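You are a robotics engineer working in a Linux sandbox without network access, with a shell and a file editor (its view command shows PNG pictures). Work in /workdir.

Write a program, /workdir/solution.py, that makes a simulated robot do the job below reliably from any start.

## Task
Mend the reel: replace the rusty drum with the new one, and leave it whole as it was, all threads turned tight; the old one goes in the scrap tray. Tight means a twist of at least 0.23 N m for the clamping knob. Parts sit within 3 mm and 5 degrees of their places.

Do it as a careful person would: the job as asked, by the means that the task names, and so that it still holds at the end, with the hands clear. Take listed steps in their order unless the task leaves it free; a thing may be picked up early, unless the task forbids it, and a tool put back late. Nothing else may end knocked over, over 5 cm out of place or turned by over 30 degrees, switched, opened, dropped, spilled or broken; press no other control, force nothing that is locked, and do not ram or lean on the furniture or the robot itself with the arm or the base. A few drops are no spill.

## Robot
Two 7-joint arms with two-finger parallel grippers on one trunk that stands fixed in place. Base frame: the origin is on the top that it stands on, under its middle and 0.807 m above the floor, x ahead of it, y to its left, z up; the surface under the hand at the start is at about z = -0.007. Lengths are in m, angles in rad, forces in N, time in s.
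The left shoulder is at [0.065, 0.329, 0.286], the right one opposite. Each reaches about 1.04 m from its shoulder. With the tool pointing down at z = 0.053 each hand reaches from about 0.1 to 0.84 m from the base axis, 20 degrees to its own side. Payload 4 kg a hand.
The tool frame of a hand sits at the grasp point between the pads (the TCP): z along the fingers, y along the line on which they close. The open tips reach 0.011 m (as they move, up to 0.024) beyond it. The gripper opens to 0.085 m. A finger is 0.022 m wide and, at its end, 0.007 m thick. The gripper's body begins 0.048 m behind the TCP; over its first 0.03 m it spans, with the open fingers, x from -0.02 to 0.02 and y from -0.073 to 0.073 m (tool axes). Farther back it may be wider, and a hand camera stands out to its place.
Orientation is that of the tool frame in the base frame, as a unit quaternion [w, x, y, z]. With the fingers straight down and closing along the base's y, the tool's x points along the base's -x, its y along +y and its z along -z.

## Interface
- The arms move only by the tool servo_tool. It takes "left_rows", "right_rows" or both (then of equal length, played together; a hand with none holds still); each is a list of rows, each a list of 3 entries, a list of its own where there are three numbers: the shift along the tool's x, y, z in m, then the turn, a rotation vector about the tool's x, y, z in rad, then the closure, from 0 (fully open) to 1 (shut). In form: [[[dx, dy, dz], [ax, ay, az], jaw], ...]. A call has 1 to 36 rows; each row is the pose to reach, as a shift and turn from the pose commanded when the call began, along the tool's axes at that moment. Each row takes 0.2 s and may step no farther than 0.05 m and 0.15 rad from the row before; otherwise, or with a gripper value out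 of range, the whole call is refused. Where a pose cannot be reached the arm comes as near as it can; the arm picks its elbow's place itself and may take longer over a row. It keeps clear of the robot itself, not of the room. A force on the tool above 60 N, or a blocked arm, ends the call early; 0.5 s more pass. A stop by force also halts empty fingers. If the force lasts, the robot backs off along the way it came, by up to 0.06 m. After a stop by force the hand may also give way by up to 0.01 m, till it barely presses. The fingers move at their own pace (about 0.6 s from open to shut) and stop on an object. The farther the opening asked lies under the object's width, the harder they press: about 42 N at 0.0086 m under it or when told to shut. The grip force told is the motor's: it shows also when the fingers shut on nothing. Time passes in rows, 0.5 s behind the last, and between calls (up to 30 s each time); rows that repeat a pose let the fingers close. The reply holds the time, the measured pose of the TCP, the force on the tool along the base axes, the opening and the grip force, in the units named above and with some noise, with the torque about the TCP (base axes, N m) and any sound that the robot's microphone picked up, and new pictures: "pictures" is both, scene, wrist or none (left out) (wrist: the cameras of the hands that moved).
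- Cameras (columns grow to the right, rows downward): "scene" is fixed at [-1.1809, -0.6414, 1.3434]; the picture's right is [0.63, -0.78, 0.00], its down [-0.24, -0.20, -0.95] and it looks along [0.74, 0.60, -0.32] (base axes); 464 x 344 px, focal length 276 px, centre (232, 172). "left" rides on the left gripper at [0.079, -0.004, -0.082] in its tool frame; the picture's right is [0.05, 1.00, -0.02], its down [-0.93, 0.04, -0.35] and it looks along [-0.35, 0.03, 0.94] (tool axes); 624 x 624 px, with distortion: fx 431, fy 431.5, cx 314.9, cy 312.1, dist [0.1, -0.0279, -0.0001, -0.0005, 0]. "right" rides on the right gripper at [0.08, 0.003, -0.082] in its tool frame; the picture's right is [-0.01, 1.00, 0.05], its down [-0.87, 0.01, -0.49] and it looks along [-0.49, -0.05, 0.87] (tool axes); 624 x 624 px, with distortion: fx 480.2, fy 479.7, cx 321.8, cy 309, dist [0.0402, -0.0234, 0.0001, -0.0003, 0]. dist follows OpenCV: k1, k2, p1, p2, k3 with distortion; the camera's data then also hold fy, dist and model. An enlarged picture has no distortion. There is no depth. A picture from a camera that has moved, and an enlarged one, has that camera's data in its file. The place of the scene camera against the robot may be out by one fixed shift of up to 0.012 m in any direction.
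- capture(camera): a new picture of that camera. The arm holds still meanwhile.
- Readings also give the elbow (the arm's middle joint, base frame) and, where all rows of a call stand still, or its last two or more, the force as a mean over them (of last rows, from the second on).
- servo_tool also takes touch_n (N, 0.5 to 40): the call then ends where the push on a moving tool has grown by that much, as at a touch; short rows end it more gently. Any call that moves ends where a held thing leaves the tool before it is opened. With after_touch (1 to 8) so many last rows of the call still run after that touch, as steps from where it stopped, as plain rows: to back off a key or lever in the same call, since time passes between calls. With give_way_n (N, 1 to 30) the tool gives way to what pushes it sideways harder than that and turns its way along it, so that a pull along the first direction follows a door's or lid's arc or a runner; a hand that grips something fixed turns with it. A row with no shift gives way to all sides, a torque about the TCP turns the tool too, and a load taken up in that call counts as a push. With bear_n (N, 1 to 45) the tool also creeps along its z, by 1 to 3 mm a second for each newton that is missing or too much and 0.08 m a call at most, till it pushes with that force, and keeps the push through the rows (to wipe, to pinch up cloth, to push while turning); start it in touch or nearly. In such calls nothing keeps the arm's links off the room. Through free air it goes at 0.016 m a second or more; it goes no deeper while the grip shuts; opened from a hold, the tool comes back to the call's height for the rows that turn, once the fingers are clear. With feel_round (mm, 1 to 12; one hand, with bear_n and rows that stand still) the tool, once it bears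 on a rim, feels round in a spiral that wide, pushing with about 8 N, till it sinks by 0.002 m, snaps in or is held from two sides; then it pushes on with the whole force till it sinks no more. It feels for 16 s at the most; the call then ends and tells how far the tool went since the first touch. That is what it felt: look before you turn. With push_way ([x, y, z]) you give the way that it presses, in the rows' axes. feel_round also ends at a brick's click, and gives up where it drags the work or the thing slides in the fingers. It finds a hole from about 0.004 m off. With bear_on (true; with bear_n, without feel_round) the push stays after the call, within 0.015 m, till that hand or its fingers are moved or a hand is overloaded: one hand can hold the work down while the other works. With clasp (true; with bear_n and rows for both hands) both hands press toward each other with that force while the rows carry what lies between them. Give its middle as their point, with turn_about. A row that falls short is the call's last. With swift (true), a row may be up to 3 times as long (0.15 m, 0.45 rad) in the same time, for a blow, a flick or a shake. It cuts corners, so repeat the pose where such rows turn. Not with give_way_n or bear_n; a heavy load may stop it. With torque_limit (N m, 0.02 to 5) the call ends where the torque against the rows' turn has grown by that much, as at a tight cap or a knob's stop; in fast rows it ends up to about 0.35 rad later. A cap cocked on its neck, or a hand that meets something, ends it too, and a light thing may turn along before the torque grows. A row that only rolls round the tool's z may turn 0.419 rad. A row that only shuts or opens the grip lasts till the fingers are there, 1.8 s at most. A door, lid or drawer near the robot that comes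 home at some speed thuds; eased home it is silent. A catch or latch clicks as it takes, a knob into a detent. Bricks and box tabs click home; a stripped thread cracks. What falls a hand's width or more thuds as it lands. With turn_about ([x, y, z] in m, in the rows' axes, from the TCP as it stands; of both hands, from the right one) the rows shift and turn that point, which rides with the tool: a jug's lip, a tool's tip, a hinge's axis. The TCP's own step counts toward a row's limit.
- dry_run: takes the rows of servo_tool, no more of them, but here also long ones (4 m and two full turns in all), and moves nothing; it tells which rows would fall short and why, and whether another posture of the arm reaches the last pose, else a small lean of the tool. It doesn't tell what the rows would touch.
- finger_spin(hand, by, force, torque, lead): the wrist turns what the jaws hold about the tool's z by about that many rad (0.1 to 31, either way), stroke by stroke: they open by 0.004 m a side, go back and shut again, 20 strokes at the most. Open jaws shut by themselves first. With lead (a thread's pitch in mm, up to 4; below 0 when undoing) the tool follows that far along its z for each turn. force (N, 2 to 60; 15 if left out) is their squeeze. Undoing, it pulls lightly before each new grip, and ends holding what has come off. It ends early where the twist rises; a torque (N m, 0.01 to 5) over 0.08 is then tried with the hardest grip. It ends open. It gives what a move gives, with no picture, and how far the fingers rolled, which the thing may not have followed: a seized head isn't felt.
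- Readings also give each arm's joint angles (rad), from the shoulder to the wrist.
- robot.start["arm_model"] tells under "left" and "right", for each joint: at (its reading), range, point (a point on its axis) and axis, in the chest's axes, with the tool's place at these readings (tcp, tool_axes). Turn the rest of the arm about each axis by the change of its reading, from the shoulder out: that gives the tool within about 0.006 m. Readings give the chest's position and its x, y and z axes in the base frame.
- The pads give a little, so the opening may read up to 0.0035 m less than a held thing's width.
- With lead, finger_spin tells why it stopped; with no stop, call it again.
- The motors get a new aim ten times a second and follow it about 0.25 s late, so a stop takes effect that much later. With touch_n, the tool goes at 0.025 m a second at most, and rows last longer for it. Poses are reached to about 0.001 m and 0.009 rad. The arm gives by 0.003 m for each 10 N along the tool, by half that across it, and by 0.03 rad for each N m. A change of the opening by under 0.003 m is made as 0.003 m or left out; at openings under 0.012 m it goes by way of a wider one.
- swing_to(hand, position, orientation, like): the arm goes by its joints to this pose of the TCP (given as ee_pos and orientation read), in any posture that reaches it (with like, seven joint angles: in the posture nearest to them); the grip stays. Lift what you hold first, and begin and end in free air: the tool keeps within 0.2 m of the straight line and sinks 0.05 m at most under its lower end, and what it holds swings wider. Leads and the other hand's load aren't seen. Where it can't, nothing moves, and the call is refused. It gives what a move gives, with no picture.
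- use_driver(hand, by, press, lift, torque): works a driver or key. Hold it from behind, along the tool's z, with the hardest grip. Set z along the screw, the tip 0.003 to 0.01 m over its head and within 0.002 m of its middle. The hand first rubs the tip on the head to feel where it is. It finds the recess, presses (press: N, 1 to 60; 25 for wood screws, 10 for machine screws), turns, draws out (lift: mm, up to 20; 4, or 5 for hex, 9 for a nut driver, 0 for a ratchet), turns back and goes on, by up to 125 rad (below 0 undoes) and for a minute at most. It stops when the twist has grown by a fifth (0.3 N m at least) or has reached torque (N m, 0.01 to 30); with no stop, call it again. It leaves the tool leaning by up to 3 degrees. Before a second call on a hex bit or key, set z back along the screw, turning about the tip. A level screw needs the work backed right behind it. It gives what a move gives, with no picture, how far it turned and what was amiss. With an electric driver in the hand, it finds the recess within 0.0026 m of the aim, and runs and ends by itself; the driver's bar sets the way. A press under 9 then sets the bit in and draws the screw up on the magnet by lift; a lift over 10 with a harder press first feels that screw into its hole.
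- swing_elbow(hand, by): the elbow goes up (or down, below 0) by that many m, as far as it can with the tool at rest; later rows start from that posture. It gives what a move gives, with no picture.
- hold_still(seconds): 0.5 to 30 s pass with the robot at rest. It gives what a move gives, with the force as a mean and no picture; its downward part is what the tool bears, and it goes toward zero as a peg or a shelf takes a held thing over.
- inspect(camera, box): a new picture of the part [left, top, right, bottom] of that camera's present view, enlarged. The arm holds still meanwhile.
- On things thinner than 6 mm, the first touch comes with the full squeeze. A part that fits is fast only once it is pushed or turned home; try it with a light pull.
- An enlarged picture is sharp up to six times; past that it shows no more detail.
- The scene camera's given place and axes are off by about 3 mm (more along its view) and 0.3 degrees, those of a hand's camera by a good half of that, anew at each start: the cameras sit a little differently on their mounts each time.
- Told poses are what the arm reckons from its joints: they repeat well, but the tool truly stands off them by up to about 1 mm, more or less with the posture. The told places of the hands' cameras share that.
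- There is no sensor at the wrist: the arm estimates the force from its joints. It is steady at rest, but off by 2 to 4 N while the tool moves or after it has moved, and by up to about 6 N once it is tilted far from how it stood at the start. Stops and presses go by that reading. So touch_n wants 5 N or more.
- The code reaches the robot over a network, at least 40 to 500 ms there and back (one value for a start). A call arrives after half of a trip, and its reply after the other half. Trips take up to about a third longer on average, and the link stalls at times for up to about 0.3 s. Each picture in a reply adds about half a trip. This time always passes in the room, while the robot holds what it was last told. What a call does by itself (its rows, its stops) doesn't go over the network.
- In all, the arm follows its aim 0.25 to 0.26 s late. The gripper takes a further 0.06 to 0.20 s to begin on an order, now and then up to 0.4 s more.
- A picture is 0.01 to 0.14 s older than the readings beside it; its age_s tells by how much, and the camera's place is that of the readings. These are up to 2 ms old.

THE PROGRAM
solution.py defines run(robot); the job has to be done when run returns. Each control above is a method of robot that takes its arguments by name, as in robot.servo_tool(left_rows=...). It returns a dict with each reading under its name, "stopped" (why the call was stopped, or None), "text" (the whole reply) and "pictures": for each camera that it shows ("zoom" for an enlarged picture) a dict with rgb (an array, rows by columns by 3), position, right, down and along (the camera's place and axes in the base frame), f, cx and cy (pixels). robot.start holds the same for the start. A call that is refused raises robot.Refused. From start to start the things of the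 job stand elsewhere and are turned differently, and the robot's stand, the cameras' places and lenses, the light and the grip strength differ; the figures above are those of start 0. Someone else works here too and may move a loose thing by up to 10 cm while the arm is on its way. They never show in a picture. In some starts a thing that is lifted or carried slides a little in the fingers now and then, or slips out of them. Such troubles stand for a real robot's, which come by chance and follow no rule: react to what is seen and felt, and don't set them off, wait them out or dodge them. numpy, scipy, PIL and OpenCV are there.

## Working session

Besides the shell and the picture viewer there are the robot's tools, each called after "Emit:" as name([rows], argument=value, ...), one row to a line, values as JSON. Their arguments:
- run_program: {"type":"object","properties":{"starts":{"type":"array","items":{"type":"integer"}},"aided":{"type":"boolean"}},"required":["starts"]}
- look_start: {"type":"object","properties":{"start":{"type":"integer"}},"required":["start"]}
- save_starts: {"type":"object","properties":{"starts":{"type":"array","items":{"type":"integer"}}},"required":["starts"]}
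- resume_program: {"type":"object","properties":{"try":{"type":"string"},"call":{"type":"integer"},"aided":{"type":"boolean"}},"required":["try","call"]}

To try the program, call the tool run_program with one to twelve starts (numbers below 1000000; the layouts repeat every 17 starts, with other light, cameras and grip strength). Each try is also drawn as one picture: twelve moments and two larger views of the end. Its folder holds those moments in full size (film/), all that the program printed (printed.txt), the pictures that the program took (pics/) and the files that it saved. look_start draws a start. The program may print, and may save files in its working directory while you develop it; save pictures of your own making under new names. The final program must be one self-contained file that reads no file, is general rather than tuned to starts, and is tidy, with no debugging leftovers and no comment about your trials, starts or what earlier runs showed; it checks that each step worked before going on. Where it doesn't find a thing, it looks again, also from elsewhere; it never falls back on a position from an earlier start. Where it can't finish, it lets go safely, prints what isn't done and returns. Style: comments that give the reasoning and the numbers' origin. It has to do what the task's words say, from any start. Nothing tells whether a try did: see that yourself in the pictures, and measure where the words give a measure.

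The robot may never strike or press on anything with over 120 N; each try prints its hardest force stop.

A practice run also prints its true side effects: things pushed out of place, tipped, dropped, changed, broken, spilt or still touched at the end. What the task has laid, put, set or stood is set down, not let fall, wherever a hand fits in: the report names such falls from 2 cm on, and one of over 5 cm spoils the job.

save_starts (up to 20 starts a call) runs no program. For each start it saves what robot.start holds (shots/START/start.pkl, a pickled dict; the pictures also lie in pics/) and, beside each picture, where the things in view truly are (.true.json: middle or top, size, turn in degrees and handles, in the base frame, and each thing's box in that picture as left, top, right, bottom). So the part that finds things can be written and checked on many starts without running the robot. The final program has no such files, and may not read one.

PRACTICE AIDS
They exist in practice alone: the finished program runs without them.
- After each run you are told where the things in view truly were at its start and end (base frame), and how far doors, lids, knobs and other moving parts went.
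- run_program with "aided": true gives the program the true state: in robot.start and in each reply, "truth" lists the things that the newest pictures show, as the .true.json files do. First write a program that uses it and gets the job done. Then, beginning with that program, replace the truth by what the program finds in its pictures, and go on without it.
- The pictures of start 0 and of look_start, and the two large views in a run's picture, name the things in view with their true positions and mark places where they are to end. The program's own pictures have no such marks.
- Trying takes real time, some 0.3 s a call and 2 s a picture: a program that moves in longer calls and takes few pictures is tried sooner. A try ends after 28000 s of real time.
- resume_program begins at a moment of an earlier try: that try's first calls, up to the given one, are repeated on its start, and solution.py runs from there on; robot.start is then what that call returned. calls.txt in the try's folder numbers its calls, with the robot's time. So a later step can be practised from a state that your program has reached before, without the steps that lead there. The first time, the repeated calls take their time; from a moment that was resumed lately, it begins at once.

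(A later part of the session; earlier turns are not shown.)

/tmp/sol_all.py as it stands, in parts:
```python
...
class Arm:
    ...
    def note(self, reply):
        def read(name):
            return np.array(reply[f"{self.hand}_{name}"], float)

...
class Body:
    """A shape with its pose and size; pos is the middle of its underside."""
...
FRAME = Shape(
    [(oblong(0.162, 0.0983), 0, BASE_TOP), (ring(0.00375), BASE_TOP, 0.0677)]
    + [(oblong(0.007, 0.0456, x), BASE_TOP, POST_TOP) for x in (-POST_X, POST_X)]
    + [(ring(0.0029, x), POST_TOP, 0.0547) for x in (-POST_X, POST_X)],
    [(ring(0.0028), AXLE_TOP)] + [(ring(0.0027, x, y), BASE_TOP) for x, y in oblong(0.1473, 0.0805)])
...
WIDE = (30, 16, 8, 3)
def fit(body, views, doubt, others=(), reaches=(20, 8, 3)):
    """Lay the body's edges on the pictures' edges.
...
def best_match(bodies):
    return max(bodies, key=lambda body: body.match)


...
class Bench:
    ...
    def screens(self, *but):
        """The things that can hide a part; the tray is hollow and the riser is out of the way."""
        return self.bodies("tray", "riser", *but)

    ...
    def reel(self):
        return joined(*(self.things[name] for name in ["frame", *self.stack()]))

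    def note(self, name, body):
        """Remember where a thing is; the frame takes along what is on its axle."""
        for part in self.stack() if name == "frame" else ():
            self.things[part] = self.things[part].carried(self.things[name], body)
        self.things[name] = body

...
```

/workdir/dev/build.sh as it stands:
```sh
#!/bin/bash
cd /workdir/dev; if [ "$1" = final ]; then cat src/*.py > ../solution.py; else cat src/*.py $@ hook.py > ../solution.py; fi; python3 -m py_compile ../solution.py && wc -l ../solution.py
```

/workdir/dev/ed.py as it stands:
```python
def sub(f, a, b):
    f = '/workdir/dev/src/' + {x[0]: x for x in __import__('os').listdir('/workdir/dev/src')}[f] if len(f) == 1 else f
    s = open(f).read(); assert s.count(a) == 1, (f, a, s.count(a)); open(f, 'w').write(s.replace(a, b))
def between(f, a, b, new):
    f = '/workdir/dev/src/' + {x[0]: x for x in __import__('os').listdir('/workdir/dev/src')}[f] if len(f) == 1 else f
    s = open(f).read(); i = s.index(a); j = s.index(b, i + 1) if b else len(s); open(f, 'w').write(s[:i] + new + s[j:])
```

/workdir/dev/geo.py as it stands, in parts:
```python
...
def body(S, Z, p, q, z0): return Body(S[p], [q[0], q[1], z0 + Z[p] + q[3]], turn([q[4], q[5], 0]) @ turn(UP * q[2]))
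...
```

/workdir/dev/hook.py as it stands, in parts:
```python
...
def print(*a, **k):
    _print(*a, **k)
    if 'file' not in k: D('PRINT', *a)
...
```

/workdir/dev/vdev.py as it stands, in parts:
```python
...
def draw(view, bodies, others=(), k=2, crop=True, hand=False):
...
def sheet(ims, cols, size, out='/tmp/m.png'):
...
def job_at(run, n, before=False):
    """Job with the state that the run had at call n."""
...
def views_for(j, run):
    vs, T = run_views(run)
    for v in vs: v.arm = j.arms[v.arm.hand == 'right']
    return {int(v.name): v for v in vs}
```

Emit:
run_program(starts=[98,106,108], aided=true)

```text
start 98: the program ran to its end; ended at 1523 s after 578 calls; force stops 0; side effects: none; picture: runs/041_start98/film.png
truly, at the start (base frame, m): reel frame middle [0.287, 0.272, 0.027], turned -135.0 degrees; new drum middle [0.267, -0.011, 0.008], turned 144.0 degrees; strap spool middle [0.287, 0.272, 0.028], turned -135.0 degrees; side plate middle [0.287, 0.272, 0.046], turned -135.0 degrees; punch lever middle [0.693, 0.637, 0.274], turned to -0.0 degrees (shut 0.0, open 60.0); reel parts board middle [0.276, -0.059, 0.001], turned -89.0 degrees; reel leaflet middle [0.61, 0.191, 0.26], turned -103.0 degrees; postage label printer print button middle [0.546, -0.184, 0.087], slid to -0.0 (shut 0.0, open 0.002); leaflet riser middle [0.592, 0.195, 0.06], turned -103.0 degrees; punch waste drawer middle [0.599, 0.646, 0.005], slid to 0.0 (shut 0.0, open 0.117); punch pins middle [0.703, 0.636, 0.068], slid to -0.0 (shut 0.0, open 0.015); heavy hole punch middle [0.635, 0.643, 0.044], turned -96.0 degrees; label roll lid middle [0.625, -0.165, 0.09], turned to -0.0 degrees (shut 0.0, open 100.0); postage label printer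 middle [0.579, -0.161, 0.039], turned -96.0 degrees; scrap tray middle [0.271, 0.496, 0.007], turned -91.0 degrees; postage label printer plug middle [0.724, -0.256, 0.162], turned -96.0 degrees
truly, at the end (base frame, m): reel frame middle [0.337, 0.323, 0.027], turned -140.0 degrees; strap spool middle [0.337, 0.323, 0.028], turned -139.0 degrees; side plate middle [0.338, 0.323, 0.046], turned -140.0 degrees; clamping knob middle [0.337, 0.323, 0.056], turned 127.0 degrees; rusty drum middle [0.273, 0.494, 0.004], turned -105.0 degrees; calculator minus key middle [0.183, -0.58, 0.01], slid to -0.0 (shut 0.0, open 0.002); calculator times key middle [0.212, -0.581, 0.013], slid to -0.0 (shut 0.0, open 0.002); calculator three key middle [0.184, -0.55, 0.01], slid to -0.0 (shut 0.0, open 0.002); calculator six key middle [0.213, -0.551, 0.013], slid to -0.0 (shut 0.0, open 0.002); calculator plus key middle [0.154, -0.58, 0.007], slid to -0.0 (shut 0.0, open 0.002); calculator divide key middle [0.241, -0.582, 0.016], slid to -0.0 (shut 0.0, open 0.002); calculator equals key middle [0.155, -0.55, 0.007], slid to -0.0 (shut 0.0, open 0.002); calculator nine key middle [0.242, -0.552, 0.016], slid to -0.0 (shut 0.0, open 0.002); calculator two key middle [0.185, -0.52, 0.01], slid to -0.0 (shut 0.0, open 0.002); calculator five key middle [0.214, -0.521, 0.013], slid to -0.0 (shut 0.0, open 0.002); calculator zero key middle [0.156, -0.52, 0.007], slid to -0.0 (shut 0.0, open 0.002)
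truly, parts that move: punch lever turns from 0 (shut) to 60 (open) degrees: -0 at the start, -0 to -0 on the way, -0 at the end; postage label printer print button slides from 0 (shut) to 2 (open) mm: -0 at the start, -0 to -0 on the way, -0 at the end; punch waste drawer slides from 0 (shut) to 117 (open) mm: 0 at the start, 0 to 0 on the way, 0 at the end; punch pins slides from 0 (shut) to 15 (open) mm: -0 at the start, -0 to -0 on the way, -0 at the end; label roll lid turns from 0 (shut) to 100 (open) degrees: -0 at the start, -0 to -0 on the way, -0 at the end; top left bench drawer slides from 0 (shut) to 450 (open) mm: 0 at the start, 0 to 0 on the way, 0 at the end; postal scale tare button slides from 0 (shut) to 2 (open) mm: -0 at the start, -0 to -0 on the way, -0 at the end; calculator seven key slides from 0 (shut) to 2 (open) mm: -0 at the start, -0 to -0 on the way, -0 at the end
SHIFTED True [286.4 271. ] [327.8 320.4  -9.2] [329.2 320.5  -8.5] [np.float64(0.82), np.float64(0.36)]
the frame was not where it had been; trying again
The reel is mended.
calls 578 pictures 78

start 106: the program ran to its end; ended at 1082 s after 447 calls; force stops 0; side effects: none; picture: runs/041_start106/film.png
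truly, at the start (base frame, m): reel frame middle [0.202, 0.009, 0.029], turned -78.0 degrees; strap spool middle [0.202, 0.009, 0.029], turned -78.0 degrees; side plate middle [0.202, 0.009, 0.048], turned -78.0 degrees; reel scrap top [0.264, 0.299, -0.003], turned -107.0 degrees; reel leaflet middle [0.61, -0.011, 0.261], turned -94.0 degrees; leaflet riser middle [0.592, -0.01, 0.061], turned -94.0 degrees; punch lever middle [0.619, 0.45, 0.278], turned to -0.0 degrees (shut 0.0, open 60.0); postage label printer print button middle [0.595, -0.384, 0.089], slid to -0.0 (shut 0.0, open 0.002); reel parts board middle [0.278, -0.28, 0.002], turned -108.0 degrees; label roll lid middle [0.671, -0.353, 0.092], turned to -0.0 degrees (shut 0.0, open 100.0); postage label printer middle [0.625, -0.355, 0.04], turned -87.0 degrees; scrap tray middle [0.264, 0.299, 0.006], turned -107.0 degrees; punch pins middle [0.63, 0.451, 0.069], slid to -0.0 (shut 0.0, open 0.015); punch waste drawer middle [0.525, 0.446, 0.006], slid to 0.0 (shut 0.0, open 0.118); heavy hole punch middle [0.561, 0.448, 0.045], turned -87.0 degrees
truly, at the end (base frame, m): reel frame middle [0.199, 0.006, 0.029], turned -79.0 degrees; strap spool middle [0.199, 0.006, 0.029], turned -80.0 degrees; side plate middle [0.199, 0.006, 0.048], turned -78.0 degrees; clamping knob middle [0.199, 0.006, 0.058], turned -1.0 degrees; reel scrap top [0.264, 0.3, -0.003], turned -107.0 degrees; receipt pad middle [0.286, -0.602, -0.004], turned -84.0 degrees; small blue t-shirt middle [0.114, -0.781, 0.027], its own corners (two of the hem, then the upper outer ends) [[0.035, -0.793, -0.005], [0.105, -0.778, -0.005], [0.167, -0.877, -0.006], [0.056, -0.708, -0.006]], the middle of its top edge [0.202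, -0.801, 0.001], 19% lying open; calculator clear key middle [0.256, -0.743, 0.007], slid to -0.0 (shut 0.0, open 0.002); calculator one key middle [0.285, -0.74, 0.01], slid to -0.0 (shut 0.0, open 0.002); calculator four key middle [0.314, -0.737, 0.013], slid to -0.0 (shut 0.0, open 0.002); calculator zero key middle [0.259, -0.773, 0.007], slid to -0.0 (shut 0.0, open 0.002); calculator seven key middle [0.342, -0.733, 0.016], slid to -0.0 (shut 0.0, open 0.002); calculator two key middle [0.288, -0.77, 0.01], slid to -0.0 (shut 0.0, open 0.002); calculator five key middle [0.317, -0.766, 0.013], slid to -0.0 (shut 0.0, open 0.002); calculator equals key middle [0.263, -0.803, 0.007], slid to -0.0 (shut 0.0, open 0.002); calculator eight key middle [0.346, -0.763, 0.016], slid to -0.0 (shut 0.0, open 0.002)
truly, parts that move: punch lever turns from 0 (shut) to 60 (open) degrees: -0 at the start, -0 to -0 on the way, -0 at the end; postage label printer print button slides from 0 (shut) to 2 (open) mm: -0 at the start, -0 to -0 on the way, -0 at the end; label roll lid turns from 0 (shut) to 100 (open) degrees: -0 at the start, -0 to -0 on the way, -0 at the end; punch pins slides from 0 (shut) to 15 (open) mm: -0 at the start, -0 to -0 on the way, -0 at the end; punch waste drawer slides from 0 (shut) to 118 (open) mm: 0 at the start, 0 to 0 on the way, 0 at the end; top left bench drawer slides from 0 (shut) to 450 (open) mm: 0 at the start, 0 to 0 on the way, 0 at the end; calculator seven key slides from 0 (shut) to 2 (open) mm: -0 at the start, -0 to -0 on the way, -0 at the end; calculator four key slides from 0 (shut) to 2 (open) mm: -0 at the start, -0 to -0 on the way, -0 at the end
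PLATE ON BENCH
the part slipped out of the fingers; trying again
The reel is mended.
calls 447 pictures 54

start 108: the program ran to its end; ended at 987 s after 429 calls; force stops 0; side effects: none; picture: runs/041_start108/film.png
truly, at the start (base frame, m): reel frame middle [0.264, -0.072, 0.031], turned -64.0 degrees; new drum middle [0.251, -0.354, 0.012], turned -57.0 degrees; strap spool middle [0.264, -0.072, 0.032], turned -64.0 degrees; side plate middle [0.264, -0.072, 0.05], turned -64.0 degrees; clamping knob middle [0.264, -0.072, 0.062], turned 106.0 degrees; reel scrap top [0.305, 0.206, 0.0], turned -104.0 degrees; reel leaflet middle [0.612, -0.065, 0.264], turned -93.0 degrees; postage label printer print button middle [0.572, -0.437, 0.092], slid to -0.0 (shut 0.0, open 0.002); label roll lid middle [0.651, -0.414, 0.095], turned to -0.0 degrees (shut 0.0, open 100.0); reel parts board middle [0.278, -0.332, 0.005], turned -114.0 degrees; leaflet riser middle [0.593, -0.064, 0.064], turned -93.0 degrees; postage label printer middle [0.605, -0.411, 0.043], turned -93.0 degrees; postage label printer plug middle [0.755, -0.499, 0.166], turned -93.0 degrees; punch lever middle [0.676, 0.391, 0.277], turned to -0.0 degrees (shut 0.0, open 60.0); scrap tray middle [0.305, 0.206, 0.01], turned -104.0 degrees; postage label printer cord middle [0.731, -0.485, 0.047]
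truly, at the end (base frame, m): reel frame middle [0.265, -0.075, 0.031], turned -65.0 degrees; strap spool middle [0.265, -0.075, 0.032], turned -57.0 degrees; side plate middle [0.265, -0.076, 0.05], turned -66.0 degrees; clamping knob middle [0.265, -0.075, 0.06], turned 174.0 degrees; rusty drum middle [0.303, 0.2, 0.008], turned -90.0 degrees; reel scrap top [0.305, 0.206, 0.0], turned -104.0 degrees; receipt pad middle [0.244, -0.624, -0.001], turned -90.0 degrees; calculator clear key middle [0.2, -0.762, 0.011], slid to -0.0 (shut 0.0, open 0.002); calculator one key middle [0.229, -0.761, 0.014], slid to -0.0 (shut 0.0, open 0.002); calculator four key middle [0.258, -0.761, 0.016], slid to -0.0 (shut 0.0, open 0.002); calculator seven key middle [0.287, -0.76, 0.019], slid to -0.0 (shut 0.0, open 0.002); small blue t-shirt middle [0.055, -0.786, 0.031], its own corners (two of the hem, then the upper outer ends) [[-0.025, -0.79, -0.002], [0.046, -0.782, -0.002], [0.099, -0.886, -0.002], [0.004, -0.708, -0.002]], the middle of its top edge [0.141, -0.814, 0.005], 19% lying open; calculator zero key middle [0.2, -0.792, 0.011], slid to -0.0 (shut 0.0, open 0.002); calculator two key middle [0.229, -0.791, 0.014], slid to -0.0 (shut 0.0, open 0.002); calculator five key middle [0.258, -0.791, 0.016], slid to -0.0 (shut 0.0, open 0.002); calculator eight key middle [0.287, -0.79, 0.019], slid to -0.0 (shut 0.0, open 0.002)
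truly, parts that move: postage label printer print button slides from 0 (shut) to 2 (open) mm: -0 at the start, -0 to -0 on the way, -0 at the end; label roll lid turns from 0 (shut) to 100 (open) degrees: -0 at the start, -0 to -0 on the way, -0 at the end; punch lever turns from 0 (shut) to 60 (open) degrees: -0 at the start, -0 to -0 on the way, -0 at the end; punch waste drawer slides from 0 (shut) to 117 (open) mm: 0 at the start, 0 to 0 on the way, 0 at the end; postal scale tare button slides from 0 (shut) to 2 (open) mm: -0 at the start, -0 to -0 on the way, -0 at the end; calculator clear key slides from 0 (shut) to 2 (open) mm: -0 at the start, -0 to -0 on the way, -0 at the end; calculator one key slides from 0 (shut) to 2 (open) mm: -0 at the start, -0 to -0 on the way, -0 at the end; calculator four key slides from 0 (shut) to 2 (open) mm: -0 at the start, -0 to -0 on the way, -0 at the end
PLATE ON BENCH
The reel is mended.
calls 429 pictures 52
```

```bash
cd /workdir/runs && grep -B4 -A5 "frame was not" 041_start98/dbg.txt | cut -c1-170; grep -h "hold\|PLAN\| put " 041_start98/dbg.txt | cut -c1-120; echo; grep -B3 -A6 "slipped" 041_start106/dbg.txt | cut -c1-170; for r in 041_*; do grep stroke $r/dbg.txt | tail -2 | cut -c1-130; done
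```

```text
[414 t=1094]   fit frame FAILED 0.77 d [0. 0. 0.] dyaw 0.0 tilt 0.0 h 0.0 TRUE err [-2.4 -6.3 -1. ] tilt 0
[414 t=1094]   fit frame FAILED 0.77 d [0. 0. 0.] dyaw 0.0 tilt 0.0 h 0.0 TRUE err [-2.4 -6.3 -1. ] tilt 0
[420 t=1104]   fit frame FAILED 0.77 d [0. 0. 0.] dyaw 0.0 tilt 0.0 h 0.0 TRUE err [-2.4 -6.3 -1. ] tilt 0
[446 t=1165]   fit frame ok 0.71 d [ 1.1 -0.1  0. ] dyaw 0.0 tilt 0.0 h 0.0 TRUE err [ 0.7 -0.3 -1. ] tilt 0
[448 t=1170] PRINT the frame was not where it had been; trying again
[448 t=1170] turning [-0.08, -0.16, 0.29, 0.88, -1.37] 23s
[459 t=1234]   fit frame ok 0.80 d [-0.1 -0.   0. ] dyaw -0.1 tilt 0.0 h 0.0 TRUE err [ 0.6 -0.4 -1. ] tilt 0
[462 t=1244] hold [ 3.3  4.8 -3.9] [ 0.6 -5.4 25.6] sw -0.26 elbow [223.9  -7.  499.8] [228.3 -10.7 502. ]
[465 t=1252]   fit frame ok 0.64 d [1.1 6.6 0. ] dyaw 0.2 tilt 0.0 h 0.0 TRUE err [-0.3  0.2 -1. ] tilt 0
[465 t=1252]   fit knob ok 0.88 d [ 0.2  0.2 -0.2] dyaw -0.2 tilt 0.3 h 62.8 TRUE err [-0.4  0.4 -1. ] tilt 0
[98 t=318] PLAN knob bench 3.69 left 5.50 tilt 0 0s
[115 t=397] hold [ 2.7  5.1 -3.7] [ 1.1 -6.6 25.1] sw -0.17 elbow [241.9 -27.2 512.8] [243.1 -27.2 513.4]
[245 t=701] put knob bench True [372. 180.  -8.]
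[245 t=701] PLAN plate knob 3.68 left 0.00 tilt 0 1s
[266 t=750] put plate knob True [372. 180.  10.]
[266 t=750] PLAN spool bench 3.70 left 5.50 tilt 0 0s
[287 t=792] put spool bench True [276. 148.  -8.]
[287 t=792] PLAN rusty drum tray 3.46 left 5.76 tilt 0 0s
[308 t=836] put rusty drum tray True [272. 494.  -4.]
[308 t=836] PLAN new drum frame 3.45 left 5.24 tilt 0 0s
[332 t=887] put new drum frame True [328. 324.  -4.]
[332 t=887] PLAN spool frame 3.70 left 5.50 tilt 0 0s
[354 t=928] put spool frame True [328. 324.  11.]
[354 t=928] PLAN plate frame 3.68 left 0.00 tilt 0 0s
[375 t=970] put plate frame True [328. 324.  44.]
[375 t=970] PLAN knob frame 3.67 left 5.50 tilt 0 0s
[394 t=1011] put knob frame True [330. 324.  55.]
[411 t=1086] hold [ 2.9  4.8 -2.6] [ 0.6 -5.9 24.8] sw -0.39 elbow [204.8   0.2 503.1] [197.1   5.1 500.1]
[462 t=1244] hold [ 3.3  4.8 -3.9] [ 0.6 -5.4 25.6] sw -0.26 elbow [223.9  -7.  499.8] [228.3 -10.7 502. ]

[285 t=697]   touch [0.1 0.9 4.1] [0.  0.  7.6]
[286 t=698]   touch [-0.1  0.4  4.2] [ 0.4 -1.3  0.3]
[289 t=702]   [289] ['stopped in row 6 (right hand): the held thing left the tool; the commanded pose is now the measured one']
[289 t=702] PRINT the part slipped out of the fingers; trying again
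[292 t=706]   fit plate ok 0.93 d [-3.1 -1.6 -0. ] dyaw 0.4 tilt 0.4 h 0.3 TRUE err [-0.   0.2 -0.4] tilt 0
[292 t=706]   fit knob ok 0.85 d [-0.5 -0.   0. ] dyaw 0.0 tilt 0.4 h -0.2 TRUE err [-0.1 -0.  -0.7] tilt 0
[292 t=706] PLAN plate frame 3.68 right 0.00 tilt 0 0s
[294 t=712]   fit plate ok 0.93 d [ 0.3 -0.1  0. ] dyaw -0.0 tilt 0.4 h 0.3 TRUE err [ 0.3  0.1 -0.4] tilt 0
[296 t=719]   touch [-0.1 -0.   3.8] [ 0.5 -2.2  7.5]
[297 t=720]   touch [0.1 0.1 4.4] [2.6 0.2 3.2]
[426 t=1038]   stroke STOP -1.38 tq -0.47 w 30.4 over 0.0 [ 0.2 -1.3  1.8] [-1.7 -0.4  0.2] H 25.4
[431 t=1044]   stroke STOP -0.04 tq 0.26 w 30.4 over 0.0 [3.8 0.1 2.4] [ 0.3 -0.8  0.6] H 27.0
[409 t=945]   stroke STOP -0.91 tq -0.23 w 29.9 over 0.0 [1.1 0.  0.2] [-0.  -0.  -0.5] H 25.5
[413 t=951]   stroke STOP -0.03 tq -0.27 w 29.9 over 0.0 [ 0.1  0.5 -1. ] [-0.4 -1.  -0.5] H 25.7
[549 t=1466]   stroke STOP -2.09 tq -0.17 w 30.0 over 0.0 [ 0.3 -0.6 -2.9] [ 4.8 -0.9 -0.8] H 24.9
[554 t=1474]   stroke STOP -0.06 tq -0.18 w 30.4 over 0.0 [0.9 0.1 0.6] [ 3.1 -0.9  0.8] H 24.9
```

```bash
cd /workdir/dev && python3 - <<'E'
exec(open('vdev.py').read())
run = '041_start98'; j = job_at(run, 414, True); vs = views_for(j, run); v = vs[414]; f = j.things['frame']; o = j.screens('frame')
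for d, r in (([0.003, 0.003, 0, 0, 0, 0.05], (20, 8, 3)), ([0.003, 0.003, 0, 0, 0, 0.05], WIDE), ([0.006, 0.006, 0, 0, 0, 0.05], WIDE), ([0.006, 0.006, 0, 0, 0, 0.02], WIDE)):
    b = fit(f, [v], d, o, r); print(b.match, 1000 * (b.pos - f.pos), np.degrees(b.yaw - f.yaw))
b = fit(j.reel(), [v], [0.006, 0.006, 0, 0, 0, 0.05], (), WIDE); print('reel', b.match, 1000 * (b.pos - f.pos), np.degrees(b.yaw - f.yaw))
j.note('frame', Body(FRAME, b.pos, b.rot, b.scale)); c = fit(j.things['frame'], [v], [0.003, 0.003, 0, 0, 0, 0.05], j.screens('frame')); print(c.match)
sheet([draw(v, [b], crop=False), draw(v, [c], j.screens('frame'), crop=False)], 2, 600)
E
```

```text
0.26086321790679157 [-3.0396  0.7491  0.    ] 0.5700517136471734
0.6760323549650762 [2.0285 5.9551 0.    ] 0.3457043817998157
0.6755171183497448 [2.0303 5.9596 0.    ] 0.3441496044522844
0.67660914561186 [2.0277 5.9621 0.    ] 0.33936287384413644
reel 0.7353099887848552 [2.2165 5.9876 0.    ] 0.3774519805202887
0.6623930767326288
```

View /tmp/m.png

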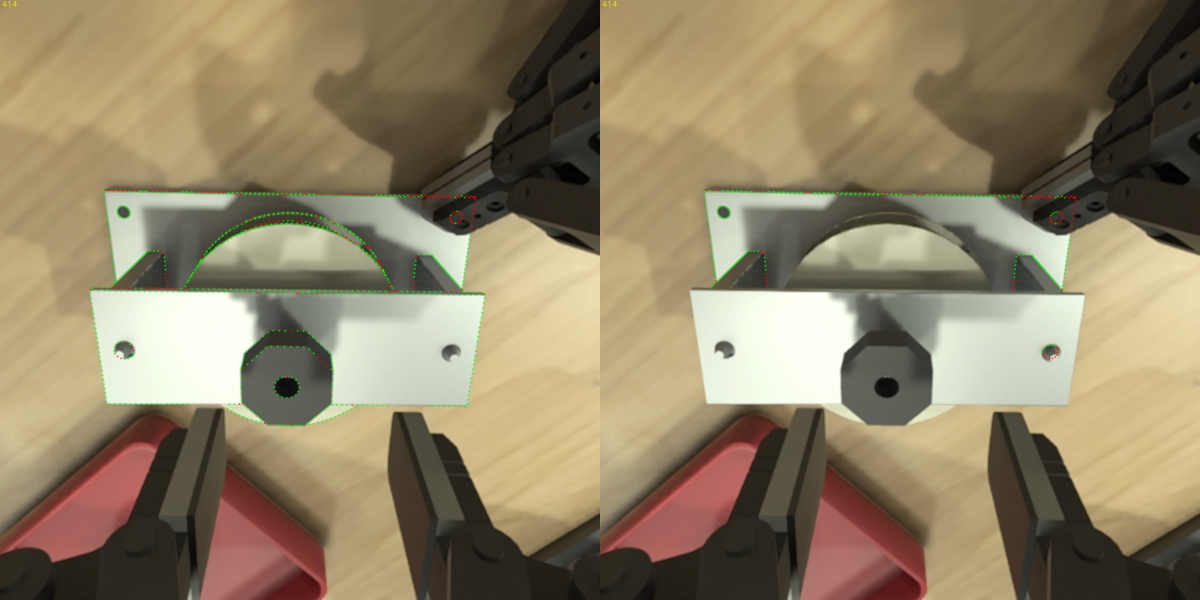

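```bash
cd /workdir/dev && python3 - <<'E'
from ed import *
between('e', '        if body.shape is not FRAME:\n', '        # Over the frame, which', '''        lift = [0, 0, 0] if body.shape is FRAME else [slack, 0.06, 0.06]
        loose = best_match(fit(start, views, [slack, slack, *lift, spin], others, reaches)
                           for start, reaches in ((body, WIDE), (found, (8, 5, 3))))
        if loose.match > found.match + 0.06:
            found = loose
''')
between('a', 'The reel is a frame', 'Lengths are in m', '''The reel is a frame with an upright axle that carries, from below, the drum, the spool, the side
plate and the clamping knob. The program finds the things by fitting models of their edges to the
hand cameras' pictures. It undoes the knob, lays the parts down where there is room, sets the rusty
drum in the tray, stacks the new drum and the other parts again and tightens the knob. Each part is
looked at before it is gripped, in the fingers and after it is let go; one that has been moved or
has slipped is found again and gripped anew, and a knob that has toppled is stood up.

''')
E
awk 'length > 120 {print FILENAME": "FNR}' src/*.py; ./build.sh; python3 -m pyflakes /tmp/sol_all.py 2>&1 | head
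```

```text
1777 ../solution.py
python3.13: No module named pyflakes
```

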